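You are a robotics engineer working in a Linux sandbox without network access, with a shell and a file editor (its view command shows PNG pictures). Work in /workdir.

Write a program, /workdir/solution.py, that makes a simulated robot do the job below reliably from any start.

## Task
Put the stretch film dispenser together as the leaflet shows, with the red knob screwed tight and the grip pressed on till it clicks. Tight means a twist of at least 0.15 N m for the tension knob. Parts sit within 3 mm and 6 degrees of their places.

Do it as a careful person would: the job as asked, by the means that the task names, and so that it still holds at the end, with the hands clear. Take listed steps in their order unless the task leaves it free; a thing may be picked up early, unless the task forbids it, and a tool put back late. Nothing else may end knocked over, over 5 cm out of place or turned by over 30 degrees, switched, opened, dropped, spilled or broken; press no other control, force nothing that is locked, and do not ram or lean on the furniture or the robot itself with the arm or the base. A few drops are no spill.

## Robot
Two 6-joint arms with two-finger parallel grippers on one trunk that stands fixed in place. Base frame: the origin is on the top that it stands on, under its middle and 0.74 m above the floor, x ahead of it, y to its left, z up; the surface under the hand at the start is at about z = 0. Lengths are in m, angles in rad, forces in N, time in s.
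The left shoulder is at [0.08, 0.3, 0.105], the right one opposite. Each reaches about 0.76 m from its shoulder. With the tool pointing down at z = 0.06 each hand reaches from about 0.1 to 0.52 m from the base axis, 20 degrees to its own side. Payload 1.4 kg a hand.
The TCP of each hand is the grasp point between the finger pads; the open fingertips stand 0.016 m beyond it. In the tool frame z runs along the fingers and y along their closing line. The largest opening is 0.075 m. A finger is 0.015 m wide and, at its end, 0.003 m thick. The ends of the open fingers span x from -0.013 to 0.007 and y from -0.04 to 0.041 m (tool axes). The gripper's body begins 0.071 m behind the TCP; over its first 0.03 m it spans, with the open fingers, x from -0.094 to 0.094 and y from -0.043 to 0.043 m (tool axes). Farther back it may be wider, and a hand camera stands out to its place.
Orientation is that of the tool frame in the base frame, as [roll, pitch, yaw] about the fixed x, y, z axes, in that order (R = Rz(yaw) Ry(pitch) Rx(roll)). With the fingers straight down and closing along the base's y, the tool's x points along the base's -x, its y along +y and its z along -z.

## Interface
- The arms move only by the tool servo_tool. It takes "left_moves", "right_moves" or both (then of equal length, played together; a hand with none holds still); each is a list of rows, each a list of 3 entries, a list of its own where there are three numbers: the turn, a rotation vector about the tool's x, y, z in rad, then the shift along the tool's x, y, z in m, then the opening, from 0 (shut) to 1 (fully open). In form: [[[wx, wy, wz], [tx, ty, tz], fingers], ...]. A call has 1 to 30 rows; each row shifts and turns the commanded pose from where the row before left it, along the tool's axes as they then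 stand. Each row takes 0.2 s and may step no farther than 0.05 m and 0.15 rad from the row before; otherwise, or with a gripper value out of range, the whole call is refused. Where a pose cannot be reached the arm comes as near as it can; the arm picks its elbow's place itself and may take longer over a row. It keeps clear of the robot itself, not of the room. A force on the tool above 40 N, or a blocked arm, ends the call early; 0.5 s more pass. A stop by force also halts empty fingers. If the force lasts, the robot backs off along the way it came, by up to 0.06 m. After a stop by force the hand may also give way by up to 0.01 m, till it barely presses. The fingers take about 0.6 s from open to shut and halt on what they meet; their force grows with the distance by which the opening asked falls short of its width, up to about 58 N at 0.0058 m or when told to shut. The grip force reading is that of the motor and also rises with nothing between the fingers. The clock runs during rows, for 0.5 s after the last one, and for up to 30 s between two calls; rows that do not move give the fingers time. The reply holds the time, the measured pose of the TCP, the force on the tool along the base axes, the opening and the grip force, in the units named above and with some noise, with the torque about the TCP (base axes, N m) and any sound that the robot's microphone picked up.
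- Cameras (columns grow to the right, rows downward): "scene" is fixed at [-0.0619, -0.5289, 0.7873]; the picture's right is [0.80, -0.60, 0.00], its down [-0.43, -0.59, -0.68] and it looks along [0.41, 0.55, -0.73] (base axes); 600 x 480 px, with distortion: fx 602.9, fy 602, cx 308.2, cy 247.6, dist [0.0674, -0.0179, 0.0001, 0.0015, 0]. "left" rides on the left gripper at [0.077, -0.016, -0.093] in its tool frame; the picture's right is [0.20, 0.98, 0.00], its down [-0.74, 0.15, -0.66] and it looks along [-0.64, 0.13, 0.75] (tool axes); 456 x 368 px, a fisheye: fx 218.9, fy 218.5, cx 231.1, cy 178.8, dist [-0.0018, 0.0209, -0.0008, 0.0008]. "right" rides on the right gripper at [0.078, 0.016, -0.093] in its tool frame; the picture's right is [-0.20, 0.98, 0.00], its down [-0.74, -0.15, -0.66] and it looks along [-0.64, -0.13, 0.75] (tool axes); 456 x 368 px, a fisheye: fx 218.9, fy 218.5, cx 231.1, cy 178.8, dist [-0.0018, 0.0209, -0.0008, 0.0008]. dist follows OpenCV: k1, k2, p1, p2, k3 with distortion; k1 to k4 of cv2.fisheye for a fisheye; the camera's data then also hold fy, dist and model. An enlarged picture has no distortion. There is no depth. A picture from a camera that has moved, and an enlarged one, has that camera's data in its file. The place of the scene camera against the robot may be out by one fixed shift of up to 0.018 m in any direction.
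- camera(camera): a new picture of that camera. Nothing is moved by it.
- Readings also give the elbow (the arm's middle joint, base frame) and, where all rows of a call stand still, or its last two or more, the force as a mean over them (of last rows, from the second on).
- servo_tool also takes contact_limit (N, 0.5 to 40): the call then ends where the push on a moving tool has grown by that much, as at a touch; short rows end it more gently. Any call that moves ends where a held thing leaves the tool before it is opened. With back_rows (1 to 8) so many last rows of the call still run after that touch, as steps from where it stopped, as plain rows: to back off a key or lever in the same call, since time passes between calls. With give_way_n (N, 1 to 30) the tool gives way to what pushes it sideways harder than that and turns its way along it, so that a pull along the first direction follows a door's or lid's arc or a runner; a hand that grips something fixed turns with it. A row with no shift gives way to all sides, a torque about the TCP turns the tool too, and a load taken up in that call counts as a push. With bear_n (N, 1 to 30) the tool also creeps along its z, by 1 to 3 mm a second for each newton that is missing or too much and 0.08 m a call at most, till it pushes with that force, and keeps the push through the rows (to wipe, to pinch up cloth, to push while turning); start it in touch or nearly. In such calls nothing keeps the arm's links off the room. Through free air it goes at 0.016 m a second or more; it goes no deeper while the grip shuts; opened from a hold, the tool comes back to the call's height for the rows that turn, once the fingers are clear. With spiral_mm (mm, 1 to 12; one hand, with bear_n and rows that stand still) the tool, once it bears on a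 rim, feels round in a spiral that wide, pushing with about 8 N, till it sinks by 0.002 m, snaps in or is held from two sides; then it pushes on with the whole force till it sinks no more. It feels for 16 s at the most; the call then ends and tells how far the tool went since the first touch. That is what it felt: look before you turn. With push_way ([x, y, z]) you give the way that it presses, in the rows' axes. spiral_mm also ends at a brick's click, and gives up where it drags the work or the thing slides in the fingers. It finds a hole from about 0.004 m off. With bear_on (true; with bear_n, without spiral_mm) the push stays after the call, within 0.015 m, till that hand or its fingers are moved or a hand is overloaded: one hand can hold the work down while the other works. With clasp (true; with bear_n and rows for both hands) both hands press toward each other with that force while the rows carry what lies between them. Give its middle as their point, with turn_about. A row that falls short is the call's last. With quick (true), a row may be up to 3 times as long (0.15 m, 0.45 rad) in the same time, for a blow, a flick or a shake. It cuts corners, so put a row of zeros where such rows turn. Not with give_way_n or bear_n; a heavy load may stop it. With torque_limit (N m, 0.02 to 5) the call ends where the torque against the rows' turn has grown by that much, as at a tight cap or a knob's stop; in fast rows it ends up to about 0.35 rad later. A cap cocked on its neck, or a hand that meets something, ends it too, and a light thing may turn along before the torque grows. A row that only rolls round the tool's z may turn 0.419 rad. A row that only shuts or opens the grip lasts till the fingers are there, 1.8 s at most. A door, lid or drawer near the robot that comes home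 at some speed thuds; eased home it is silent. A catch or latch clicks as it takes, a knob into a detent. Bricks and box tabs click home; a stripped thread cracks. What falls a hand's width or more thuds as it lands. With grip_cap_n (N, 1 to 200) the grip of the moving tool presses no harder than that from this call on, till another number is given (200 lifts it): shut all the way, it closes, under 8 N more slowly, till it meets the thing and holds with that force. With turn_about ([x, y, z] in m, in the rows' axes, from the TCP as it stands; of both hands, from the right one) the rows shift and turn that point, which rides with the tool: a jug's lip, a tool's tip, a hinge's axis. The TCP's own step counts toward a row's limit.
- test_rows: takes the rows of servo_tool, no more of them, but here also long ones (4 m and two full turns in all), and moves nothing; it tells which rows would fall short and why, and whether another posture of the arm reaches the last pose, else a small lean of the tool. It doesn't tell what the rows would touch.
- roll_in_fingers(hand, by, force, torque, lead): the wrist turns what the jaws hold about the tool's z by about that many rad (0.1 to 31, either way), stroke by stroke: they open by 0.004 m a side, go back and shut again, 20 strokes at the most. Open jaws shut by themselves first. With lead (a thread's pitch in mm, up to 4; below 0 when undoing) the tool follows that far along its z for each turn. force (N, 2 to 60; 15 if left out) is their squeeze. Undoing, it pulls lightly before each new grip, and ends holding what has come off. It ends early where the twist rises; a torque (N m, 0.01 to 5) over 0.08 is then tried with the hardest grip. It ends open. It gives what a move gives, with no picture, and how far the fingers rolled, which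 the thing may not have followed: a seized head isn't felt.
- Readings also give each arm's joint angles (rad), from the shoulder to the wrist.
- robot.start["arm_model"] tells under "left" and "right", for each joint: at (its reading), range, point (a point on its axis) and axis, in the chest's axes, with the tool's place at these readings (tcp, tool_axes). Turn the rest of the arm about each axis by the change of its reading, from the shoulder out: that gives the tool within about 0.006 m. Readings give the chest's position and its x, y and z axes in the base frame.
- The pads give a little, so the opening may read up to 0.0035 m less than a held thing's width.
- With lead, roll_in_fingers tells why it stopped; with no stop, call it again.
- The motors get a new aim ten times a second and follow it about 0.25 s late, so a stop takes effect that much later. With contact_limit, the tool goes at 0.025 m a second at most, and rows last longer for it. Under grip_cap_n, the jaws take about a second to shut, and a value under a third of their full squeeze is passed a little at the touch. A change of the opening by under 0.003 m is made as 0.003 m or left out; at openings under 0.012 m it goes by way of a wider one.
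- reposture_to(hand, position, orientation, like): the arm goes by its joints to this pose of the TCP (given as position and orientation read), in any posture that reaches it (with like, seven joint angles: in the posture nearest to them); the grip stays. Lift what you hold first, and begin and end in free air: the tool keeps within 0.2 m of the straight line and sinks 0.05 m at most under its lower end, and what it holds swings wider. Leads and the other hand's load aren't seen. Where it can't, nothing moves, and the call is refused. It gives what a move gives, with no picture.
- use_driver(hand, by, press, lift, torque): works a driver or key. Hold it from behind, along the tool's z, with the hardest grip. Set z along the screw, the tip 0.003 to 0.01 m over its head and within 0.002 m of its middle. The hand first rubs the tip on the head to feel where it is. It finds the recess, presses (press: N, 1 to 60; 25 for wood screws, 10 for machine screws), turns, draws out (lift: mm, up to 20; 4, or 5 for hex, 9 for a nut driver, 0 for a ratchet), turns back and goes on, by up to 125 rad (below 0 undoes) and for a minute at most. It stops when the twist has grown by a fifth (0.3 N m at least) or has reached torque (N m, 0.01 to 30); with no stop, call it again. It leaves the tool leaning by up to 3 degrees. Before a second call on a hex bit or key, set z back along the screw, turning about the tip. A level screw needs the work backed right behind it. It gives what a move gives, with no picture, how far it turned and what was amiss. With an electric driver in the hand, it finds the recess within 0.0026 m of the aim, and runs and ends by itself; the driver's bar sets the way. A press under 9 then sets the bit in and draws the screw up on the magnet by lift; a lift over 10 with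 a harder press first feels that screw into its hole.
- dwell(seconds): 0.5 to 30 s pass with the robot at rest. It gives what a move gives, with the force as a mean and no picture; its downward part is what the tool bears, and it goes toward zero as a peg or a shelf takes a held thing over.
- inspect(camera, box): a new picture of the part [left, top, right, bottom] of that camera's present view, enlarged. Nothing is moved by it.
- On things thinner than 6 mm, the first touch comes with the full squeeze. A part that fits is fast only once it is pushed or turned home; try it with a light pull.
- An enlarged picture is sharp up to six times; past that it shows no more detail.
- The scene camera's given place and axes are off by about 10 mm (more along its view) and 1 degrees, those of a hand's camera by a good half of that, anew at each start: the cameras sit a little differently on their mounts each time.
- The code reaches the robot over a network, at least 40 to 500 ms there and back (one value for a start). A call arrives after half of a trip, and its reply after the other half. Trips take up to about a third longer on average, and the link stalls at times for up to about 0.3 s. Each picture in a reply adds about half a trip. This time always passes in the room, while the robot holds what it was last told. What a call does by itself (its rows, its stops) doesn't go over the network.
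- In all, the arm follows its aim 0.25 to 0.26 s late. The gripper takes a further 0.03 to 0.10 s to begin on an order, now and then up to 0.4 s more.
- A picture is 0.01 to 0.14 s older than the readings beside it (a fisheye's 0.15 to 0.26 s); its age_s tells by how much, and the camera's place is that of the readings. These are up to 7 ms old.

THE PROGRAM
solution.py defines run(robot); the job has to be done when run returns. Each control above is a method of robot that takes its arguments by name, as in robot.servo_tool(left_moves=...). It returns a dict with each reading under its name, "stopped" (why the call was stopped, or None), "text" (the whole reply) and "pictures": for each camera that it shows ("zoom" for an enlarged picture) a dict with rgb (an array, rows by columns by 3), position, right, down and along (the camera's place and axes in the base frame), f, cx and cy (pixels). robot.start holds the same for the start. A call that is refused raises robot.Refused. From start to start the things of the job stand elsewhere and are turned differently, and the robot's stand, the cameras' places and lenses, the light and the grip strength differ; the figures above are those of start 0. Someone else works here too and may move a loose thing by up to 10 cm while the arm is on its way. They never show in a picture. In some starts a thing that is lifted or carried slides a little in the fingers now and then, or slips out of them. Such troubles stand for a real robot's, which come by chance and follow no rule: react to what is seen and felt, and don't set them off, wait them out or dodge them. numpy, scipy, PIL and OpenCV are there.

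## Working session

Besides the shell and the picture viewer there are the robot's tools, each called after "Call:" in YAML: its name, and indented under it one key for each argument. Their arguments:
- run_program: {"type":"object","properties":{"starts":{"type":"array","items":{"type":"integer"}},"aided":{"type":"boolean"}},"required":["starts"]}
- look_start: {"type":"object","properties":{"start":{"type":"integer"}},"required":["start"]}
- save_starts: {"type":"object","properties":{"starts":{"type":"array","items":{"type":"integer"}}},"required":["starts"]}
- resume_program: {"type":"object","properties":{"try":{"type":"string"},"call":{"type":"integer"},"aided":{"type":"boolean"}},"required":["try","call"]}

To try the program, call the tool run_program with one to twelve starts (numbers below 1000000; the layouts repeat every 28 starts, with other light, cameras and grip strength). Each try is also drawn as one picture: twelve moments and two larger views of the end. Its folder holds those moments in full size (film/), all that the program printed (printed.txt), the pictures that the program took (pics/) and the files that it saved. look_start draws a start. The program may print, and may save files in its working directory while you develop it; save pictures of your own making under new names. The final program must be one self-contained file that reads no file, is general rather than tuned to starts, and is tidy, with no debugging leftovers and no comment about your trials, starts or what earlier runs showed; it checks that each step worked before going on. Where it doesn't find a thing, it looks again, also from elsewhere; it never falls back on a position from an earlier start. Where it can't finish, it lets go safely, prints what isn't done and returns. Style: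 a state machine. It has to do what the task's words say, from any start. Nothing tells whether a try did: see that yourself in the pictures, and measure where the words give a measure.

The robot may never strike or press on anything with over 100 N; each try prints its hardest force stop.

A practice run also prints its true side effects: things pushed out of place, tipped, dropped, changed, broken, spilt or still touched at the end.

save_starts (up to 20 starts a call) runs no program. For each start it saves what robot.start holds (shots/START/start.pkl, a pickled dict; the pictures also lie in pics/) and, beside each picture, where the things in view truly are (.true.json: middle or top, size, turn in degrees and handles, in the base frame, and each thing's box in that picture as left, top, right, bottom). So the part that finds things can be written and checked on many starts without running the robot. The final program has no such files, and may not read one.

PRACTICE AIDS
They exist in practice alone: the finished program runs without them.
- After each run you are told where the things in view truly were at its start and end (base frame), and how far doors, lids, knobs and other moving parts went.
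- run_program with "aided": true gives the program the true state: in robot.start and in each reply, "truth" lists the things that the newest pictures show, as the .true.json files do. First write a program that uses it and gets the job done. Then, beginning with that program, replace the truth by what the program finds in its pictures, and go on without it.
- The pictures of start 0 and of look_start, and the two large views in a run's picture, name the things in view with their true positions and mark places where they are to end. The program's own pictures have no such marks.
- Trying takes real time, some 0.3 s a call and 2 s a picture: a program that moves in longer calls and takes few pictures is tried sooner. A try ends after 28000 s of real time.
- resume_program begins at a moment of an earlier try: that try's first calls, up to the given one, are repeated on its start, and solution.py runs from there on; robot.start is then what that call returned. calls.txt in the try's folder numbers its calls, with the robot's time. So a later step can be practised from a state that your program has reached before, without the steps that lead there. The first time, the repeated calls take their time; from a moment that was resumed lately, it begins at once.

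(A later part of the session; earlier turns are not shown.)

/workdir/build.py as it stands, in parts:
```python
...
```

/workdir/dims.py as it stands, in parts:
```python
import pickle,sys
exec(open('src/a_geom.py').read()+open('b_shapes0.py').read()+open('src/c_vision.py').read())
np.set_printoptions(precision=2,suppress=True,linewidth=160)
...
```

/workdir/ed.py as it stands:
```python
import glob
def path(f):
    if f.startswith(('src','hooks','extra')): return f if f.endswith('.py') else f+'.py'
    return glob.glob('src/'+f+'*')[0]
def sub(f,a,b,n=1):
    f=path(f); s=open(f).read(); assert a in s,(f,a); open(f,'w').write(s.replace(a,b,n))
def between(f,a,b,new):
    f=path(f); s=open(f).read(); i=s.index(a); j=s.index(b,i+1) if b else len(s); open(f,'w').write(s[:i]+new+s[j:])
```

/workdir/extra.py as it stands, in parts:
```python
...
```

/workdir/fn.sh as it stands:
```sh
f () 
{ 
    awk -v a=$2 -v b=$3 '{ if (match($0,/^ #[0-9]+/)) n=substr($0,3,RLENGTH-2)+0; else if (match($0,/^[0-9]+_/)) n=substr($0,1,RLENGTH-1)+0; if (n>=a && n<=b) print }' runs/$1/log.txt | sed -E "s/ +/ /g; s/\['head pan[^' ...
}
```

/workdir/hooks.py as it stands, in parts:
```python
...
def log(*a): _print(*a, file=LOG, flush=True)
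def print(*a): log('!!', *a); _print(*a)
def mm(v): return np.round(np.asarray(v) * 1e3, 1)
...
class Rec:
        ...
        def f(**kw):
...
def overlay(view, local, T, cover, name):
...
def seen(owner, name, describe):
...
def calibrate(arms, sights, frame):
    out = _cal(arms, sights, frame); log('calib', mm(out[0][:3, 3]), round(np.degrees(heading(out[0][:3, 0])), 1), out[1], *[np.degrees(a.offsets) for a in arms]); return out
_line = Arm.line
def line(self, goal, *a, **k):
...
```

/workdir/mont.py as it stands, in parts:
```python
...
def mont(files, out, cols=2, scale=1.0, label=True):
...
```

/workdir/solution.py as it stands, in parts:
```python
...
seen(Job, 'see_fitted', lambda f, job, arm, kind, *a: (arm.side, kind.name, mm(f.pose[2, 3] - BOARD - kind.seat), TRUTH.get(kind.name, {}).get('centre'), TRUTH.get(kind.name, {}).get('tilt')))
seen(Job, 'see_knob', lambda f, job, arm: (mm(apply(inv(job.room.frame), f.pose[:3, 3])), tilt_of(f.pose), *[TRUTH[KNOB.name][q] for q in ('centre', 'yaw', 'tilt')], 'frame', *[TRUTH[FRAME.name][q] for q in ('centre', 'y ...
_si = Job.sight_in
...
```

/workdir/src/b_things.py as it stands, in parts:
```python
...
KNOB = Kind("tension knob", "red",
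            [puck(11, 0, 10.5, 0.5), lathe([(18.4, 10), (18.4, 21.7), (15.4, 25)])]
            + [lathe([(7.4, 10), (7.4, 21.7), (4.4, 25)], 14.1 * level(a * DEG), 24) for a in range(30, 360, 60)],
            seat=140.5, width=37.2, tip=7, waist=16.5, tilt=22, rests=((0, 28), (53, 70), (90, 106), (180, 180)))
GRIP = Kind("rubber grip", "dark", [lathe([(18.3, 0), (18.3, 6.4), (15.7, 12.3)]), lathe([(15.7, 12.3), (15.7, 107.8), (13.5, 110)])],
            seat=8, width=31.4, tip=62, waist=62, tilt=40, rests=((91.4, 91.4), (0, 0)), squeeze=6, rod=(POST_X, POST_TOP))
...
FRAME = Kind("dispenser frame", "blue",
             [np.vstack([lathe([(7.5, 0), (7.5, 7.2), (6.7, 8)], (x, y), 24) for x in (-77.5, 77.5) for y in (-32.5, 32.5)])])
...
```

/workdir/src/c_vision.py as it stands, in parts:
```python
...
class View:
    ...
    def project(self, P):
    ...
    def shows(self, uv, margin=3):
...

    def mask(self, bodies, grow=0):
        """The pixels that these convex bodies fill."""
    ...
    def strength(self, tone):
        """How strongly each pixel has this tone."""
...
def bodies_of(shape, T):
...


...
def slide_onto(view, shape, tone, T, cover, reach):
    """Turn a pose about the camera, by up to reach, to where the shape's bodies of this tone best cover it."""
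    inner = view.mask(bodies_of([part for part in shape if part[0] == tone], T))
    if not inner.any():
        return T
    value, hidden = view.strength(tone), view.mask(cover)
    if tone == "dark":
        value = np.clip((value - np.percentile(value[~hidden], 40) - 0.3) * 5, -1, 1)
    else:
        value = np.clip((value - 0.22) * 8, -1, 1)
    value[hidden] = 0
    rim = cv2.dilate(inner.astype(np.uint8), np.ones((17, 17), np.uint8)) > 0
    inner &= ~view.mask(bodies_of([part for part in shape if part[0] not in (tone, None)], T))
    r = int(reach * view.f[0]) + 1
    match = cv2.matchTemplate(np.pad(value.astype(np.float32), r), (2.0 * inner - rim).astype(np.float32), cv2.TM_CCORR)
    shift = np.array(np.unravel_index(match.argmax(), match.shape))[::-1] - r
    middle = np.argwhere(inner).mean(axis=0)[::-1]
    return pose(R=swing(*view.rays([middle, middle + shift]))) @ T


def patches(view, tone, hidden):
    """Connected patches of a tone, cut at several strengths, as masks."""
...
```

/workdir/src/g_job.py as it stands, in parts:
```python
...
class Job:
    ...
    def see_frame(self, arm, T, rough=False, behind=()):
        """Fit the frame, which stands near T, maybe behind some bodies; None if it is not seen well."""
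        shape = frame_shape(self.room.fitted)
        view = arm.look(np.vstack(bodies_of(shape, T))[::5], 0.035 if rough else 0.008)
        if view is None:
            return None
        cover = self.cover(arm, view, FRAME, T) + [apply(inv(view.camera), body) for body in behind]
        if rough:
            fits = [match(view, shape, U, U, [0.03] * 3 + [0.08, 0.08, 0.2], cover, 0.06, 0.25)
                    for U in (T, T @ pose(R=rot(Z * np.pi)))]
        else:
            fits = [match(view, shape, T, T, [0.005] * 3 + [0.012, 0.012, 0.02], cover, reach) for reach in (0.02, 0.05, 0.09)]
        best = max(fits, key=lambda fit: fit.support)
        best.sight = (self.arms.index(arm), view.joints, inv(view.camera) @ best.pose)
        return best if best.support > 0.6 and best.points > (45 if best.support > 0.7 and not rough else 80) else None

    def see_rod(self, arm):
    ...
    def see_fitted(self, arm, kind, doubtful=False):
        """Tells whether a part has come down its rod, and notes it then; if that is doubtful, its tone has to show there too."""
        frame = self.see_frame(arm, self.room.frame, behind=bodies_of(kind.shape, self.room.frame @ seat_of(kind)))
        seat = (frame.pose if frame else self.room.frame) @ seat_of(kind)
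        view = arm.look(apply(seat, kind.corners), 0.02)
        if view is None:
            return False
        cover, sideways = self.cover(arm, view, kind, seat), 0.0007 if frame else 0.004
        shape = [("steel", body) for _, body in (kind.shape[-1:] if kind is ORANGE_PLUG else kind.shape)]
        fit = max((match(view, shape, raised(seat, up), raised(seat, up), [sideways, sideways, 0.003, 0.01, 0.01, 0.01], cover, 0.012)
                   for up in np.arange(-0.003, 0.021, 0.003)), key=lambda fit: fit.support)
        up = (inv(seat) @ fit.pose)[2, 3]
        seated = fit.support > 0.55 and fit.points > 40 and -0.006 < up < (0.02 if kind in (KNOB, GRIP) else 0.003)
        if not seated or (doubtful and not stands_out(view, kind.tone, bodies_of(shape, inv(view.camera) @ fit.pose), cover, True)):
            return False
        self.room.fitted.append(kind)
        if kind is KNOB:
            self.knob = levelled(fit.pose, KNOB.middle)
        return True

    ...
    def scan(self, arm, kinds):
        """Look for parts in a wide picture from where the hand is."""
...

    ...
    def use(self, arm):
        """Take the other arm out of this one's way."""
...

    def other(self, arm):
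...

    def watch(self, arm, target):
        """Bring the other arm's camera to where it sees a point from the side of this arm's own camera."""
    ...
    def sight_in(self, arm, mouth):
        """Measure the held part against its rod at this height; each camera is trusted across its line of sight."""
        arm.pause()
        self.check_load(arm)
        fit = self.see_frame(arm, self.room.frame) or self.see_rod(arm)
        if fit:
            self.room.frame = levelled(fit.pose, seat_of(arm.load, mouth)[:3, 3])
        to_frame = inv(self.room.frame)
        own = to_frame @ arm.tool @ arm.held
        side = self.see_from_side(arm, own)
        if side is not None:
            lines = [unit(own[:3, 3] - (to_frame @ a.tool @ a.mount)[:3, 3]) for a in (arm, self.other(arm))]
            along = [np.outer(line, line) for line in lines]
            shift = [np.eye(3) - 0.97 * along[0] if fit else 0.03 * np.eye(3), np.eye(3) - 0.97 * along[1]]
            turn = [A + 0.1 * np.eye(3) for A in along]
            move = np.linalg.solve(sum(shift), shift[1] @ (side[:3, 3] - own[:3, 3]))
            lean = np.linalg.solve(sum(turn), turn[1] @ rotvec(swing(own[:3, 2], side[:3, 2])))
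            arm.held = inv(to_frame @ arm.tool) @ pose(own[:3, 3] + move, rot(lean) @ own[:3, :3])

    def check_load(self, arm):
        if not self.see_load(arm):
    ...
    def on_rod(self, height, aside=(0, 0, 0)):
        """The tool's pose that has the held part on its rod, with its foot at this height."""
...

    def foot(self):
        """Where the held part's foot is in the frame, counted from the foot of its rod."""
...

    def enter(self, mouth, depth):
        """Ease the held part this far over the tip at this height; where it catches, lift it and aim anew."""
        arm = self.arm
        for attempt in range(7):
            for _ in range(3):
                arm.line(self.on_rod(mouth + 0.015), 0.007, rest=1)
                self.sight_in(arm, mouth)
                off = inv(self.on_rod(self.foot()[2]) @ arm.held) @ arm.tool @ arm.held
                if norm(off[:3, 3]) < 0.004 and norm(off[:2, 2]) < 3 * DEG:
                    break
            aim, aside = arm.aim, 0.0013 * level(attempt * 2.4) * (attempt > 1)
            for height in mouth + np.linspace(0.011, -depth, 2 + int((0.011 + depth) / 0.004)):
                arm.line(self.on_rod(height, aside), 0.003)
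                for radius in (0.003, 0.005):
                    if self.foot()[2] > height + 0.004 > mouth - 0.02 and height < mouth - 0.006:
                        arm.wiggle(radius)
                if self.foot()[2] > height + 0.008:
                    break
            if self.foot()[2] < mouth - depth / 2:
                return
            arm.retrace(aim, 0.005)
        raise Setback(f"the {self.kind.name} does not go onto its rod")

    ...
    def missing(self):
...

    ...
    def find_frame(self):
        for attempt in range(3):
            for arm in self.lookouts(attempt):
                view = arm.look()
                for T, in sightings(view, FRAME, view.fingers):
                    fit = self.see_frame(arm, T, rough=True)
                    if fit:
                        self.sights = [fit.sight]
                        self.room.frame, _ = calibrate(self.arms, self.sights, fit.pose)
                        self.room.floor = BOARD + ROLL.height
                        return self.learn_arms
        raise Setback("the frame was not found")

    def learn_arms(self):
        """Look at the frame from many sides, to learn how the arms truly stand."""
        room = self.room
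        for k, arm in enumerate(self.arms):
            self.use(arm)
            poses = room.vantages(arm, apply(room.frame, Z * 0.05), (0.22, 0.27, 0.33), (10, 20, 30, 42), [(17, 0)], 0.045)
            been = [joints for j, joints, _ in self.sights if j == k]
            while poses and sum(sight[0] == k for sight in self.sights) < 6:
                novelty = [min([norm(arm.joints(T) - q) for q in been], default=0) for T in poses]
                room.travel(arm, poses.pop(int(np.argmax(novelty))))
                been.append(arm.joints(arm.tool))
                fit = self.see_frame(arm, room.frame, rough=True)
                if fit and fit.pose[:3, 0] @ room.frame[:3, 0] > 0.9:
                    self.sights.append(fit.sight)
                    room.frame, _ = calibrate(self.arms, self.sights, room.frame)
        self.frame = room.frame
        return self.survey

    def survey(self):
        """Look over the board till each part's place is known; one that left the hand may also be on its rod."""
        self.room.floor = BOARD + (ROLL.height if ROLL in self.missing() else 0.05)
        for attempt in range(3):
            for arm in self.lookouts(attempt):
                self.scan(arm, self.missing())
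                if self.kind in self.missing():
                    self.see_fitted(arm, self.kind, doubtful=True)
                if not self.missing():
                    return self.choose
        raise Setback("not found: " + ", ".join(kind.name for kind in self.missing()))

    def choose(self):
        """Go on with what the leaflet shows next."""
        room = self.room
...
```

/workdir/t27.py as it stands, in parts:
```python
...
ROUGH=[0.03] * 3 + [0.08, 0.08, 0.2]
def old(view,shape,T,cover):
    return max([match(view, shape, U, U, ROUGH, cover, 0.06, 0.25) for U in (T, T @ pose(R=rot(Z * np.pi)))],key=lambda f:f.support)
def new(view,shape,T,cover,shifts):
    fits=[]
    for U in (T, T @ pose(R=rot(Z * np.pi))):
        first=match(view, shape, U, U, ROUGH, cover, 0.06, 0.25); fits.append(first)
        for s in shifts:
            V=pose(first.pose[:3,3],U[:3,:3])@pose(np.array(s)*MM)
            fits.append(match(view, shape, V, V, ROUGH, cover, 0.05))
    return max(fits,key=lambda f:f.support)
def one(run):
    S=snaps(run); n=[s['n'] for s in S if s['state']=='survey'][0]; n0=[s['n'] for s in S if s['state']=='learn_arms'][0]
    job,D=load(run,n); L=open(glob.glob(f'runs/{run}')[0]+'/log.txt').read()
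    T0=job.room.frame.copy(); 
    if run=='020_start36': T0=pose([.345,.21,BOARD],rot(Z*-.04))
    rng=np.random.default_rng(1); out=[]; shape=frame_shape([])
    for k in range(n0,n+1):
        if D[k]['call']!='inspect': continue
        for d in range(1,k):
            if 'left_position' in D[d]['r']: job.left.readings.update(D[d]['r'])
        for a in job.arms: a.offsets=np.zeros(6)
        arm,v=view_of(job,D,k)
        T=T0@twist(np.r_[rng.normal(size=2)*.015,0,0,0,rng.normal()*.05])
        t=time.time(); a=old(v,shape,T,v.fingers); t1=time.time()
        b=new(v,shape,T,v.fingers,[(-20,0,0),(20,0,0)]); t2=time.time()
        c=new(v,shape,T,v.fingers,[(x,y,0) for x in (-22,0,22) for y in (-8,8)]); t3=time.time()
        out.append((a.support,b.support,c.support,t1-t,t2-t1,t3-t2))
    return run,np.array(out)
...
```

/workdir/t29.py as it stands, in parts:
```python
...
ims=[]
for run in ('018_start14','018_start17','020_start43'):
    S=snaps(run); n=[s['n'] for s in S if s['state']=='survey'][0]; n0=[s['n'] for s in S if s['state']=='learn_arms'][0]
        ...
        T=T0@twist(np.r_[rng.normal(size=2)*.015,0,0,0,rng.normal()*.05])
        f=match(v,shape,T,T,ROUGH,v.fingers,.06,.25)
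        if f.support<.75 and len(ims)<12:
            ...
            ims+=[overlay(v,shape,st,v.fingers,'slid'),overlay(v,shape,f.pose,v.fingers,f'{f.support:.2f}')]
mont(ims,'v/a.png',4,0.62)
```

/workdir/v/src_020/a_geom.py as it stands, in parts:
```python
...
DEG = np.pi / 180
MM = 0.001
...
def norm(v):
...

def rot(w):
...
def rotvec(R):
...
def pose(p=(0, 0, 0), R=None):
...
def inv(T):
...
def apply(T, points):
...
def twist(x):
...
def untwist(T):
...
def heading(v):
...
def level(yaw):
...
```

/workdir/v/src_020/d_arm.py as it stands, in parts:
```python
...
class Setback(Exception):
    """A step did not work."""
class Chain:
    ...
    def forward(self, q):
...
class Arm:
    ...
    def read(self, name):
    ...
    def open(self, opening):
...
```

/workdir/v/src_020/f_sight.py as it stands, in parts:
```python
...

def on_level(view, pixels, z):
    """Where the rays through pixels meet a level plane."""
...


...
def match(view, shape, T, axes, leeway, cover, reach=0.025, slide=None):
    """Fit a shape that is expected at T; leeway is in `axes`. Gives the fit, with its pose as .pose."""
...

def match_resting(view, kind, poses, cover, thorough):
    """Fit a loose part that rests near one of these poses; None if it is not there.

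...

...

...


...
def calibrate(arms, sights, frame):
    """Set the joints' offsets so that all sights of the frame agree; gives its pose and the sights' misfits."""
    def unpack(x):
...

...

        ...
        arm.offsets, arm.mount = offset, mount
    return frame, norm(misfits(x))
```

View /workdir/v/a.png

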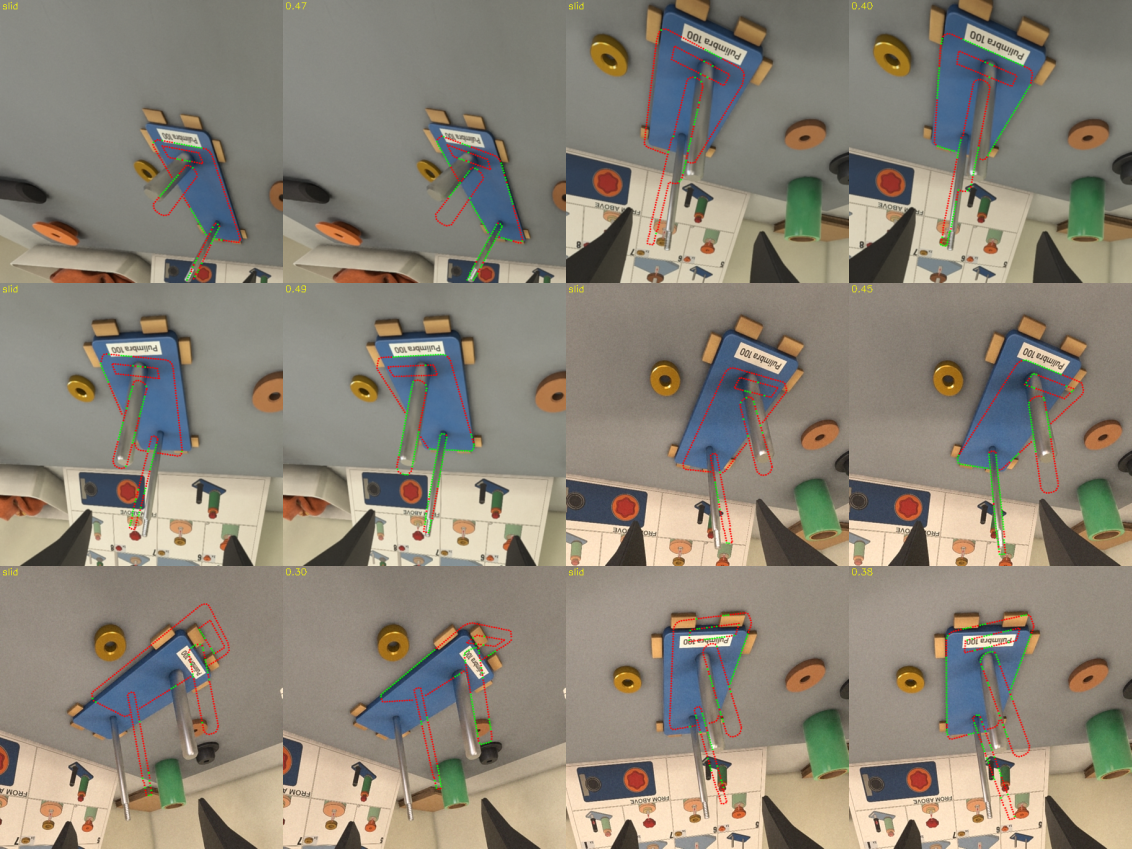

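```bash
cd /workdir && python3 - <<'EOF'
from ed import *
sub('c_vision','''    inner &= ~view.mask(bodies_of([part for part in shape if part[0] not in (tone, None)], T))
''','')
sub('f_sight','''def match_resting(''','''def lay_plate(view, T, cover):
    """The pose near T, on the same level, in which the frame's plate best covers the blue in a picture."""
    blue = np.clip((view.strength("blue") - 0.22) * 8, -1, 1).astype(np.float32) * ~view.mask(cover)
    x, y = np.mgrid[-94:95:2, -50:51:2]
    plate = np.where((abs(x) < 85) & (abs(y) < 40) & ~((abs(x + 76) < 7) & (abs(y) < 26)), 1, -1).astype(np.float32)
    x, y = np.mgrid[-154:155:2, -110:111:2]
    grid, found = np.c_[x.ravel(), y.ravel(), np.full(x.size, 6)] * MM, []
    for turn in np.arange(-18, 19, 3) * DEG:
        U = T @ pose(R=rot(Z * turn))
        uv = view.project(apply(inv(view.camera) @ U, grid)).reshape(*x.shape, 2).astype(np.float32)
        score = cv2.matchTemplate(cv2.remap(blue, uv[..., 0], uv[..., 1], cv2.INTER_LINEAR), plate, cv2.TM_CCORR)
        shift = (np.array(np.unravel_index(score.argmax(), score.shape)) - 30) * 2 * MM
        found.append((score.max(), U @ pose(np.r_[shift, 0])))
    return max(found, key=lambda pair: pair[0])[1]


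def match_resting(''')
s=open('t27.py').read()
i=s.index('def new('); j=s.index('def one(')
s=s[:i]+'''def new(view,shape,T,cover,shifts):
    fits=[]
    for U in (T, T @ pose(R=rot(Z * np.pi))):
        V=lay_plate(view,U,cover)
        for s in shifts:
            W=V@pose(np.array(s[:3])*MM)
            fits.append(match(view, shape, W, W, ROUGH, cover, s[3]))
    return max(fits,key=lambda f:f.support)
'''+s[j:]
s=s.replace("a=old(v,shape,T,v.fingers)","a=new(v,shape,T,v.fingers,[(0,0,0,.06)])").replace("[(-20,0,0),(20,0,0)]","[(0,0,0,.04),(0,0,0,.09)]").replace("[(x,y,0) for x in (-22,0,22) for y in (-8,8)]","[(x,0,0,r) for x in (-8,0,8) for r in (.04,.09)]")
open('t27.py','w').write(s)
EOF
OMP_NUM_THREADS=1 timeout 570 python3 t27.py 2>&1 | tail -25
```

```text
018_start10 12 [0 0 0] [0.8, 0.8, 0.81]
018_start12 12 [2 1 0] [0.41, 0.48, 0.82]
018_start13 13 [1 1 0] [0.58, 0.61, 0.83]
018_start14 12 [6 6 2] [0.25, 0.3, 0.31]
018_start15 12 [2 0 0] [0.39, 0.81, 0.81]
018_start16 13 [2 1 0] [0.46, 0.5, 0.83]
018_start17 13 [5 3 2] [0.32, 0.29, 0.39]
018_start18 13 [2 2 0] [0.47, 0.47, 0.81]
018_start19 13 [4 3 1] [0.29, 0.3, 0.31]
018_start7 24 [0 0 0] [0.83, 0.83, 0.83]
018_start9 12 [4 4 2] [0.26, 0.31, 0.37]
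019_start28 12 [6 6 2] [0.39, 0.44, 0.49]
019_start33 12 [0 0 0] [0.82, 0.82, 0.82]
019_start45 13 [6 3 2] [0.23, 0.43, 0.44]
020_start35 13 [0 0 0] [0.82, 0.82, 0.82]
020_start36 15 [3 3 1] [0.29, 0.3, 0.34]
020_start40 12 [2 2 1] [0.23, 0.29, 0.32]
020_start43 12 [3 0 0] [0.46, 0.79, 0.79]
238 [48 35 13] [0.2, 0.33, 0.84]
```

```bash
cd /workdir && python3 - <<'EOF'
s=open('t29.py').read()
i=s.index('        f=match('); j=s.index('mont(ims')
s=s[:i]+'''        st=lay_plate(v,T,v.fingers); f=match(v,shape,st,st,ROUGH,v.fingers,.06)
        if f.support<.75 and len(ims)<12:
            g=new(v,shape,T,v.fingers,[(x,0,0,r) for x in (-16,-8,0,8,16) for r in (.04,.09)]); print(run,round(g.support,2),np.round((g.pose[:3,3]-T0[:3,3])*1e3),np.degrees(rotvec(g.pose@inv(T0))))
            ims+=[overlay(v,shape,st,v.fingers,'slid'),overlay(v,shape,f.pose,v.fingers,f'{f.support:.2f}')]
'''+s[j:]
s=s.replace("('018_start14','018_start17','020_start43')","('019_start28','018_start17','020_start43')")
open('t29.py','w').write(s)
EOF
python3 t29.py 2>&1 | tail
```

```text
019_start28 0.97 [ 18. -10.   8.] [-2.  -3.6  3.9]
019_start28 0.58 [ 19. -19.  18.] [   3.    -5.3 -175.8]
019_start28 0.9 [15. -3. 14.] [-2.3 -0.8  4. ]
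019_start28 0.89 [13. 23. 28.] [ 1.8 -4.7  2. ]
019_start28 0.91 [15. 24. 19.] [ 2.3 -4.5  2.8]
019_start28 0.54 [94. 43. 23.] [  -6.    -0.8 -161.9]
```

View /workdir/v/a.png

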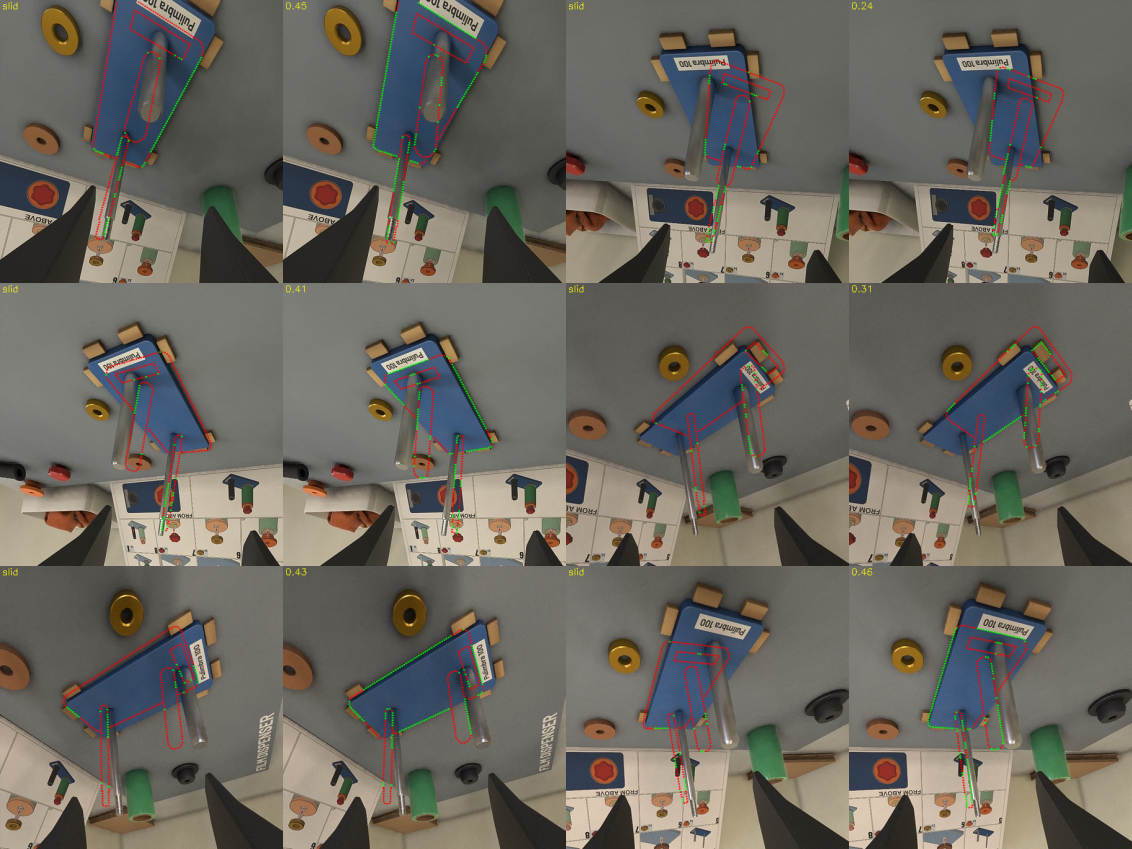

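```bash
cd /workdir && python3 - <<'EOF'
from ed import *
between('f_sight','def lay_plate(','def match_resting(','''def lay_plate(view, T, cover):
    """The pose near T in which the frame's plate reaches, to all sides, as far as the blue patch there does."""
    to_camera, ways = inv(view.camera) @ T, np.array([level(angle)[:2] for angle in np.arange(0, 360, 7.5) * DEG]).T
    expected = view.mask([apply(to_camera, FRAME.corners)], 20)
    patch = max(patches(view, "blue", view.mask(cover)), key=lambda patch: (patch & expected).sum(), default=expected)
    pixels = np.argwhere(patch)[:, ::-1]
    ends = pixels[(pixels @ ways).argmax(axis=0)]
    free = view.shows(ends) & ~view.mask(cover, 3)[ends[:, 1], ends[:, 0]]

    def misfits(x):
        beyond = (view.project(apply(to_camera @ twist(x), FRAME.corners)) @ ways).max(axis=0) - (pixels @ ways).max(axis=0)
        return np.r_[np.where(free, beyond, np.minimum(beyond, 0)) / 4, x / ROUGHLY]

    return T @ twist(least_squares(misfits, np.zeros(6), loss="soft_l1", x_scale=ROUGHLY).x)


''')
sub('f_sight','''def on_level(''','''ROUGHLY = np.array([0.03, 0.03, 0.03, 0.08, 0.08, 0.2])


def on_level(''')
sub('f_sight','''    ends = pixels[(pixels @ ways).argmax(axis=0)]
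''','''    ends, reaches = pixels[(pixels @ ways).argmax(axis=0)], (pixels @ ways).max(axis=0)
''')
sub('f_sight','.max(axis=0) - (pixels @ ways).max(axis=0)\n','.max(axis=0) - reaches\n')
EOF
OMP_NUM_THREADS=1 timeout 570 python3 t27.py 2>&1 | tail -25
```

```text
018_start10 12 [0 0 0] [0.8, 0.8, 0.81]
018_start12 12 [0 0 0] [0.82, 0.81, 0.81]
018_start13 13 [0 0 0] [0.83, 0.83, 0.83]
018_start14 12 [0 0 0] [0.83, 0.82, 0.83]
018_start15 12 [0 0 0] [0.81, 0.81, 0.81]
018_start16 13 [0 0 0] [0.83, 0.83, 0.83]
018_start17 13 [0 0 0] [0.81, 0.82, 0.82]
018_start18 13 [0 0 0] [0.81, 0.81, 0.81]
018_start19 13 [0 0 0] [0.82, 0.82, 0.82]
018_start7 24 [0 0 0] [0.83, 0.83, 0.83]
018_start9 12 [0 0 0] [0.78, 0.78, 0.78]
019_start28 12 [0 0 0] [0.79, 0.8, 0.8]
019_start33 12 [0 0 0] [0.82, 0.82, 0.82]
019_start45 13 [0 0 0] [0.83, 0.83, 0.83]
020_start35 13 [0 0 0] [0.82, 0.82, 0.82]
020_start36 15 [0 0 0] [0.8, 0.81, 0.81]
020_start40 12 [0 0 0] [0.84, 0.85, 0.85]
020_start43 12 [0 0 0] [0.79, 0.79, 0.79]
238 [0 0 0] [0.19, 0.31, 0.81]
```

```bash
cd /workdir && python3 - <<'EOF'
import glob,re,collections
R=collections.defaultdict(list); blind=[]
for d in sorted(glob.glob('runs/01[789]*')+glob.glob('runs/020*')):
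    st=''; L=open(d+'/log.txt').read().split('\n'); seen=[]
    for l in L:
        m=re.match(r'== (\w+) (\S*)',l)
        if m: st=m[1]; kind=m[2]
        m=re.match(r'(\d+)_see_fitted (ok|NO) (\S+) n(\d+) +(left|right) (\D+?) (-?[\d.]+) ',l)
        if m: R[(st,m[6])].append(f"{'x' if m[2]=='NO' else ''}{m[3][1:]}/{m[4]}/{m[7]}")
        if st=='thread':
            m=re.match(r'(\d+)_see_(frame|rod|from_side) (ok|NO) \S+ n\d+ (?:{.*} )? ?(\w+)',l)
            if m and m[3]=='ok': seen.append(m[2]+m[4][0])
            if l.startswith('   fused'):
                own=('l' if kind!='rubber' else 'r'); s=('own' if 'frame'+own in seen or 'rod'+own in seen else '')+('side' if 'from_sideo' in seen else '')
                R[('sight',kind)].append(s or 'BLIND:'+d[5:]); seen=[]
for k,v in R.items():
    print(k, dict(collections.Counter(v)) if k[0]=='sight' else ' '.join(v[:26]))
EOF
```

```text
('sight', 'brake') {'ownside': 26, 'BLIND:020_start36': 1}
('check_seat', 'brake disc') .94/132/-0.1 .94/133/0.1 .94/133/0.1 .93/131/0.5 .94/134/0.2 .94/134/-0.0 .94/132/-0.3 .94/134/-0.1 .94/131/0.2 .94/131/-0.4 .94/131/0.2 .94/134/-0.2 .94/132/-0.0 .92/131/-0.3 .94/135/0.1 .94/132/0.3 .93/129/0.5 .94/131/-0.0 .94/133/-0.2 .93/129/-0.3 .93/131/-0.1 .94/131/-0.2 .94/133/-0.5 .94/133/-0.1 x.09/13/10.7 x.09/17/6.7
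('sight', 'black') {'ownside': 26}
('check_seat', 'black core plug') .93/154/0.0 .90/146/-0.2 .93/154/0.2 .94/153/0.3 .90/145/-0.3 .93/151/0.2 .94/153/-0.3 .94/151/0.2 .94/153/0.4 .92/149/0.1 .93/150/-0.5 .95/155/-0.2 .94/154/0.4 .91/148/0.1 .94/154/0.1 .93/153/0.1 .92/150/0.2 .93/151/0.1 .93/151/0.2 .92/151/-0.2 .91/147/-0.9 .93/151/-0.3 .92/150/-0.7 .93/148/0.1 .91/150/0.3 .93/150/0.1
('sight', 'stretch') {'ownside': 61, 'BLIND:018_start12': 1, 'own': 2, 'side': 57}
('check_seat', 'stretch film roll') .89/169/-0.5 .96/183/-0.1 .84/158/-0.7 .89/170/-0.5 .97/183/-0.4 .89/170/-0.5 .82/155/-0.2 .86/163/-0.4 .91/171/-0.6 .98/186/-0.2 .92/171/-0.6 .92/174/-0.7 .90/170/-0.6 .97/182/-0.5 .87/167/-0.4 .98/185/-0.7 .95/181/-0.5 .88/167/-0.6 .91/173/-0.8 .98/187/-0.2 .96/181/-1.6 .90/170/-0.6 .80/151/-1.0 .98/185/-0.8 .96/184/-0.9 .98/185/-1.1
('sight', 'orange') {'ownside': 25}
('check_seat', 'orange core plug') .97/146/0.1 .96/147/-0.0 .00/150/0.3 .99/151/0.3 .97/148/0.0 .97/150/0.4 .99/153/0.6 .97/146/-0.1 .98/149/0.1 .98/148/-0.1 .97/149/0.1 .98/150/0.2 .97/146/0.3 .97/147/-0.2 .98/148/0.7 .96/145/-0.2 .97/147/0.4 .98/146/0.1 .98/150/0.4 .99/149/-0.0 .99/149/-0.8 .97/146/-0.0 .99/150/-0.3
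('sight', 'thrust') {'ownside': 26, 'side': 1}
('check_seat', 'thrust collar') .88/106/0.6 .80/94/0.9 .84/98/0.3 .82/94/0.4 .81/95/0.1 .83/97/0.7 .78/90/0.7 .88/104/-0.0 .87/104/0.5 .84/95/0.5 .87/101/0.7 .78/90/0.7 .85/98/0.4 .76/91/0.5 .85/100/0.6 .85/97/0.5 .81/93/0.5 .86/100/0.4 .73/84/0.8 .85/99/0.1 .79/95/0.8 .76/90/0.4 .80/93/0.5 x.27/32/-4.3 x.46/59/-3.9 x.24/28/17.4
('sight', 'tension') {'own': 1, 'ownside': 30}
('sight', 'rubber') {'ownside': 17, 'own': 8, 'side': 2}
('check_seat', 'rubber grip') .78/141/0.4 .73/129/0.2 .87/155/-0.3 .93/166/-1.2 .81/175/2.1 .90/171/2.0 .83/137/-0.5 .80/159/-0.7 .72/144/-0.5 .86/181/-0.6 .85/151/-0.1 .60/120/0.4 .84/151/0.3 .90/162/-1.1 .68/139/0.4 .78/155/-0.3 .93/166/-0.1 .94/168/0.7 .80/164/-0.6 .71/141/0.4
('survey', 'brake disc') x.19/16/9.6 x.22/17/9.2 x.36/35/14.1
('survey', 'stretch film roll') x.34/60/-6.5 x.33/65/-3.2 x.32/50/-7.5 x.38/56/-5.3
('survey', 'orange core plug') x.52/68/-5.6 x.56/65/-4.8 x.63/66/-3.5 x.56/59/-4.1 .58/65/-4.8 .61/78/-6.3 .58/56/-3.6
('survey', 'thrust collar') x.38/31/15.2 x.29/20/1.7 x.36/24/16.2 x.34/22/3.4 x.38/25/14.7 x.49/35/2.5 x.45/33/2.5 x.42/31/-5.7 x.45/35/2.2 x.35/43/-3.0 x.40/42/11.1 x.35/36/-0.6 x.39/42/0.1 x.32/33/-5.8 x.51/39/14.4 x.46/48/-4.3 x.49/56/9.0 x.42/33/6.8 x.49/40/4.7 x.42/33/0.9 x.47/58/20.2 x.42/44/1.6 x.37/39/-0.7 x.45/49/-2.3 x.26/27/-4.3 x.45/38/11.4
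('survey', 'tension knob') x.44/39/14.4 x.49/51/-1.2 x.40/38/-0.1
('survey', 'black core plug') x.43/43/-4.5
('survey', 'rubber grip') x.15/15/10.9
```

```bash
cd /workdir && grep -ah "^calib" runs/018*/log.txt runs/019*/log.txt runs/020*/log.txt | python3 -c "
import sys,re
v=[]
for l in sys.stdin:
    m=re.findall(r'\[([^\]]*)\]',l); a=[float(x) for x in m[1].split()]
    if len(a)>=12: v.append(max(a))
print(sorted(v))"; python3 sm.py 020_start35 | cut -c1-900; . ./fn.sh; f 020_start35 296 345 "miss|see_frame" | head -70
```

```text
[2.6, 2.6, 2.7, 2.9, 3.1, 3.1, 3.2, 3.5, 3.8, 3.9, 4.0, 4.1, 4.2, 4.2, 4.4, 4.7, 5.2, 23.5]
020_start35 S@42 bra@59 #73thud [forced drop] R S@73 bra@77 bla@115 #129thud [forced drop] R S@129 bla@132 str@169 #184thud [forced drop] R S@184 str@188 > str@207 ora@258 > ora@276 #290thud [forced drop] R S@290 thr@295 > no:314_see_loose no:316_see_loose no:317_see_loose no:318_see_loose S@318 thr@326 thr@328 [something is in the way of the left fingers] R thr@335 [the thrust collar is not in the hand] R S@345 thr@353 [something is in the way of the left fingers] R thr@360 [something is in the way of the left fingers] R thr@366 [forced drop] R S@379 thr@383 [the thrust collar cannot be gripped where it is] R thr@383 [the thrust collar cannot be gripped where it is] R thr@383 [the thrust collar cannot be gripped where it is] R thr@383 [the thrust collar cannot be gripped where it is] R thr@383 [the thrust collar cannot be gripped where it is] R thr@383 [the thrust collar cannot be gripp
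 #296 560.6s r travel<pick n18 [ 450.9 -180. 88.3] F [-1.4, -0.9, -1.1] Tz -0.03 w 0.047 0.1 
297_see_loose ok 0.94 n144 right thrust collar [ 467.2 -182.5 9.7] shift [-1.4 -3. -2.5] lean 1 h 175 err [11.1 -4.5 -2.8] ttilt 0
298_see_loose ok 0.94 n139 right tension knob [ 405.5 -258. 11.4] shift [ 0. -5.8 -2.2] lean 0 h 116 err [10.5 -4. -1.1] ttilt 0
 #299 564.2s r line<line n5 [ 452. -179.4 42.4] F [0.3, -1.0, 0.4] Tz 0.01 w 0.047 0.0 
300_see_loose ok 0.94 n137 right thrust collar [ 466.5 -182.6 10. ] shift [-0.7 -0.1 0.3] lean 1 h 168 err [10.5 -4.6 -2.5] ttilt 0
 #301 566.1s r line<line n2 [ 450.6 -180.9 32.5] F [-1.5, -0.1, 0.4] Tz -0.04 w 0.047 0.1 
 #302 567.4s r line<line n2 [ 448.4 -181.1 29. ] F [-1.5, -0.1, 0.2] Tz 0.0 w 0.047 0.0 
 #303 568.6s r line<line n2 [ 449.6 -179.7 28.2] F [3.2, 0.5, 0.6] Tz 0.05 w 0.047 0.0 
 #304 569.8s r line<line n2 [ 449.4 -181.9 28.3] F [1.4, 1.8, 0.8] Tz -0.03 w 0.047 0.1 
 #305 571.9s r shut<pick n3 {'grip_cap_n': 40} [ 449.4 -181.8 28.2] F [-0.8, 0.2, -0.3] Tz -0.03 w 0.0281 36.1 
 #306 573.9s r line<line n6 [ 447.7 -181.6 56.9] F [0.7, 1.0, -1.4] Tz -0.01 w 0.0281 36.2 
307_see_load ok 1.00 n119 right thrust collar held [-0.6 0.4 19.2] axis [-24.3 -0.4] err [10. -4.8 -1.7] ttilt 1
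== relay thrust collar right call 307 cpu 47
 #308 580.4s r travel<relay n14 [265.6 -85.2 65.3] F [0.4, 0.1, -0.7] Tz 0.0 w 0.0281 36.4 
309_see_load ok 1.00 n119 right thrust collar held [-0.7 0.4 19.3] axis [-24.1 -0.4] err [10.7 -1.1 -0.3] ttilt 0
 #310 582.6s r line<line n4 [267.3 -80.2 42.1] F [1.2, -0.1, 1.0] Tz 0.02 w 0.0281 36.0 
 #311 584.4s r line<line n5 [269.3 -78.8 36.5] F [-1.2, -1.8, 7.2] Tz -0.05 w 0.0281 36.4 
 #312 585.9s r open<relay n2 [270.1 -77.6 33. ] F [0.1, -0.4, 1.9] Tz 0.04 w 0.047 0.0 
 #313 587.3s r line<line n3 [264.8 -82.9 37.4] F [-1.4, -2.4, -1.3] Tz -0.04 w 0.047 0.2 
314_see_loose NO 0.55 n63 right thrust collar [294.7 -63.7 6. ] shift [15. 12.4 -6. ] lean 17 h 73 err [ 21.1 7.6 -10.7] ttilt 19
316_see_loose NO 0.09 n8 right thrust collar [166.7 591.7 6.3] shift [ -0. -23.7 -5.7] lean 1 h -65 err [-107.3 661.6 -10.2] ttilt 19
317_see_loose NO 0.53 n66 right thrust collar [293.9 -64.4 6.5] shift [ 9. 1.7 -5.5] lean 18 h 74 err [ 20.3 6.9 -10.2] ttilt 19
318_see_loose NO 0.11 n11 right thrust collar [172. 514.2 14.3] shift [ -2.3 9.2 -12.7] lean 2 h 98 err [-102. 584.4 -2.2] ttilt 19
== choose thrust collar right call 318 cpu 53
== survey thrust collar right call 318 cpu 53
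 #319 599.4s r travel<park n25 [ 274.8 -392.3 259.7] F [-2.5, -0.1, -3.3] Tz 0.06 w 0.047 0.0 
 #320 600.7s l travel<lookouts n2 [304.4 340.3 234.1] F [3.1, -0.1, 3.0] Tz 0.02 w 0.0747 0.1 
323_see_fitted NO 0.49 n35 left thrust collar 2.5 [0.274, -0.07, 0.021] 19
 #324 605.1s l travel<lookouts n9 [259.6 153.4 233.2] F [-0.4, 0.9, -2.3] Tz -0.02 w 0.0747 0.0 
326_see_loose ok 0.94 n119 left thrust collar [286.9 -72.7 15.4] shift [ -1. -5.2 -11.6] lean 18 h 82 err [13.1 -1.3 -1.3] ttilt 19
== choose thrust collar left call 326 cpu 57
== pick thrust collar left call 326 cpu 57
 #327 613.5s l travel<pick n17 [276.9 -52.9 90.7] F [0.0, 0.8, 0.3] Tz -0.01 w 0.047 0.0 
328_see_loose ok 0.97 n142 left thrust collar [287.3 -76.6 16.4] shift [ 0.4 -3.9 1. ] lean 20 h 83 err [13.5 -5.1 -0.4] ttilt 19
== choose thrust collar left call 328 cpu 58
== pick thrust collar left call 328 cpu 58
 #329 617.3s l travel<pick n4 [270.7 -60.5 90.9] F [1.9, -2.0, 0.4] Tz 0.01 w 0.047 0.0 
330_see_loose ok 0.94 n141 left thrust collar [288. -74.9 16.8] shift [0.7 1.7 0.4] lean 19 h 82 err [14.2 -3.4 0. ] ttilt 19
 #331 622.0s l line<line n8 [272.9 -60.3 51.4] F [-0.8, 0.2, -0.3] Tz 0.01 w 0.047 0.1 
332_see_loose ok 0.92 n135 left thrust collar [286.5 -73.5 16.3] shift [-1.5 1.4 -0.5] lean 19 h 80 err [12.7 -2.1 -0.5] ttilt 19
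 #333 625.6s l line<line n3 [276.2 -63.3 47. ] F [2.7, 0.1, 4.0] Tz -0.03 w 0.0466 0.1 
 #334 627.2s l retrace<come_down n4 [271.2 -61.1 56. ] F [0.6, 0.7, -0.2] Tz -0.04 w 0.047 0.0 
!! Setback: something is in the way of the left fingers
== recover thrust collar left call 334 cpu 63
 #335 629.3s l line<line n6 [270.7 -60.5 100.6] F [-1.9, 3.2, -2.2] Tz -0.05 w 0.047 0.1 
== choose thrust collar left call 335 cpu 63
== pick thrust collar left call 335 cpu 63
 #336 631.7s l travel<pick n4 [272.6 -63.5 98.9] F [-0.1, -0.5, 0.4] Tz -0.02 w 0.047 0.2 
337_see_loose ok 0.88 n130 left thrust collar [287. -72.9 16.4] shift [0.5 0.7 0.1] lean 18 h 81 err [13.2 -1.5 -0.4] ttilt 19
 #338 636.0s l line<line n6 [269.3 -60.5 50. ] F [-0.1, 0.2, -0.4] Tz -0.01 w 0.047 0.1 
339_see_loose ok 0.87 n124 left thrust collar [285.7 -73.4 16.9] shift [-1.3 -0.5 0.6] lean 19 h 78 err [12. -2. 0.2] ttilt 19
 #340 639.3s l line<line n2 [273.5 -62.2 42.4] F [1.2, -1.4, 1.5] Tz 0.06 w 0.0466 0.0 
 #341 640.6s l line<line n2 [270.4 -61.3 35.3] F [1.1, 0.6, 2.1] Tz 0.05 w 0.047 0.0 
 #342 641.9s l line<line n2 [270.2 -61.2 34.9] F [2.1, -0.9, 1.5] Tz -0.03 w 0.0466 0.1 
 #343 643.0s l line<line n2 [270.3 -61.2 34.9] F [0.4, 2.7, 1.7] Tz 0.05 w 0.0466 0.1 
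 #344 645.9s l shut<pick n3 {'grip_cap_n': 40} [265. -62.7 34.3] F [-0.4, 1.9, 2.1] Tz 0.02 w 0.0 12.8 
!! Setback: the thrust collar is not in the hand
== recover thrust collar left call 344 cpu 67
 #345 647.9s l line<line n6 [261.9 -59.3 69.8] F [0.0, 0.2, -1.0] Tz 0.0 w 0.047 0.0 
== choose thrust collar left call 345 cpu 67
== survey thrust collar left call 345 cpu 67
```

```bash
cd /workdir && python3 - <<'EOF'
from ed import *
sub('g_job','''            fits = [match(view, shape, U, U, [0.03] * 3 + [0.08, 0.08, 0.2], cover, 0.06, 0.25)
                    for U in (T, T @ pose(R=rot(Z * np.pi)))]
''','''            starts = [lay_plate(view, U, cover) for U in (T, T @ pose(R=rot(Z * np.pi)))]
            fits = [match(view, shape, U, U, ROUGHLY, cover, reach) for U in starts for reach in (0.04, 0.09)]
''')
sub('g_job','''        return best if best.support > 0.6 and best.points > (45 if best.support > 0.7 and not rough else 80) else None
''','''        good, many = best.support > 0.7, best.points > 80
        return best if (good and many if rough else good and best.points > 45 or many and best.support > 0.6) else None
''')
sub('g_job','''        """Tells whether a part has come down its rod, and notes it then; if that is doubtful, its tone has to show there too."""''',
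'''        """Tells whether a part has come down its rod, and notes it then; if that is doubtful, it has to show clearly."""''')
sub('g_job','''        seated = fit.support > 0.55 and fit.points > 40 and -0.006 < up < (0.02 if kind in (KNOB, GRIP) else 0.003)
''','''        seated = fit.support > 0.55 + 0.15 * doubtful and fit.points > 40 and -0.003 < up < (0.02 if kind in (KNOB, GRIP) else 0.003)
''')
sub('g_job','''                self.scan(arm, self.missing())
                if self.kind in self.missing():
                    self.see_fitted(arm, self.kind, doubtful=True)
                if not self.missing():
                    return self.choose
''','''                self.scan(arm, self.missing())
                if not self.missing():
                    return self.choose
            for arm in self.arms if self.kind in self.missing() else []:
                self.use(self.other(arm))
                self.watch(arm, apply(self.room.frame, [self.kind.rod_x, 0, self.kind.rod_top]))
                if self.see_fitted(self.other(arm), self.kind, doubtful=True):
                    return self.choose
''')
sub('g_job','''        """Measure the held part against its rod at this height; each camera is trusted across its line of sight."""''',
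'''        """Measure the held part against its rod at this height; tells whether the rod was seen.

        Each camera is trusted across its line of sight."""''')
sub('g_job','''            arm.held = inv(to_frame @ arm.tool) @ pose(own[:3, 3] + move, rot(lean) @ own[:3, :3])
''','''            arm.held = inv(to_frame @ arm.tool) @ pose(own[:3, 3] + move, rot(lean) @ own[:3, :3])
        return bool(fit) or side is not None
''')
sub('g_job','''            for _ in range(3):
                arm.line(self.on_rod(mouth + 0.015), 0.007, rest=1)
                self.sight_in(arm, mouth)
                off = inv(self.on_rod(self.foot()[2]) @ arm.held) @ arm.tool @ arm.held
                if norm(off[:3, 3]) < 0.004 and norm(off[:2, 2]) < 3 * DEG:
                    break
''','''            sure = mouth < self.kind.rod_top
            for _ in range(3):
                arm.line(self.on_rod(mouth + 0.015), 0.007, rest=1)
                sure |= self.sight_in(arm, mouth)
                off = inv(self.on_rod(self.foot()[2]) @ arm.held) @ arm.tool @ arm.held
                if sure and norm(off[:3, 3]) < 0.004 and norm(off[:2, 2]) < 3 * DEG:
                    break
            if not sure:
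                raise Setback(f"the rod for the {self.kind.name} is not seen")
''')
sub('g_job','''                    room.frame, _ = calibrate(self.arms, self.sights, room.frame)
        self.frame = room.frame
''','''                    room.frame = calibrate(self.arms, self.sights, room.frame)
            if sum(sight[0] == k for sight in self.sights) < 4:
                raise Setback(f"the {arm.side} camera has not seen the frame often enough")
        self.frame = room.frame
''')
sub('g_job','self.room.frame, _ = calibrate(','self.room.frame = calibrate(')
sub('f_sight','''    return frame, norm(misfits(x))
''','''    return frame
''')
sub('f_sight',"gives its pose and the sights' misfits.","gives its pose.")
sub('hooks',"""log('calib', mm(out[0][:3, 3]), round(np.degrees(heading(out[0][:3, 0])), 1), out[1], *""","""log('calib', mm(out[:3, 3]), round(np.degrees(heading(out[:3, 0])), 1), np.array([norm(untwist(inv(out) @ arms[k].chain.forward(q + arms[k].offsets) @ arms[k].mount @ s) / ([0.0015] * 3 + [0.006] * 3)) for k, q, s in sights]), *""")
EOF
grep -n "TRUTH\[" hooks.py | cut -c1-160; sed -n '/def survey/,/def choose/p' src/g_job.py
```

```text
15:        for t in robot.start.get('truth', []): TRUTH[t['name']] = t
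19:            for t in r.get('truth', []): TRUTH[t['name']] = t
71:seen(Job, 'see_knob', lambda f, job, arm: (mm(apply(inv(job.room.frame), f.pose[:3, 3])), tilt_of(f.pose), *[TRUTH[KNOB.name][q] for q in ('centre', 'yaw', '
    def survey(self):
        """Look over the board till each part's place is known; one that left the hand may also be on its rod."""
        self.room.floor = BOARD + (ROLL.height if ROLL in self.missing() else 0.05)
        for attempt in range(3):
            for arm in self.lookouts(attempt):
                self.scan(arm, self.missing())
                if not self.missing():
                    return self.choose
            for arm in self.arms if self.kind in self.missing() else []:
                self.use(self.other(arm))
                self.watch(arm, apply(self.room.frame, [self.kind.rod_x, 0, self.kind.rod_top]))
                if self.see_fitted(self.other(arm), self.kind, doubtful=True):
                    return self.choose
        raise Setback("not found: " + ", ".join(kind.name for kind in self.missing()))

    def choose(self):
```

```bash
cd /workdir && python3 - <<'EOF'
from ed import *
sub('hooks',"*[TRUTH[KNOB.name][q] for q in ('centre', 'yaw', 'tilt')], 'frame', *[TRUTH[FRAME.name][q] for q in ('centre', 'yaw', 'tilt')]","*[TRUTH.get(KNOB.name, {}).get(q) for q in ('centre', 'yaw', 'tilt')], 'frame', *[TRUTH.get(FRAME.name, {}).get(q) for q in ('centre', 'yaw', 'tilt')]")
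EOF
cp extra.py v/extra_drop.py; python3 build.py && python3 -c "import ast;ast.parse(open('solution.py').read())"
```

```text
(no output)
```

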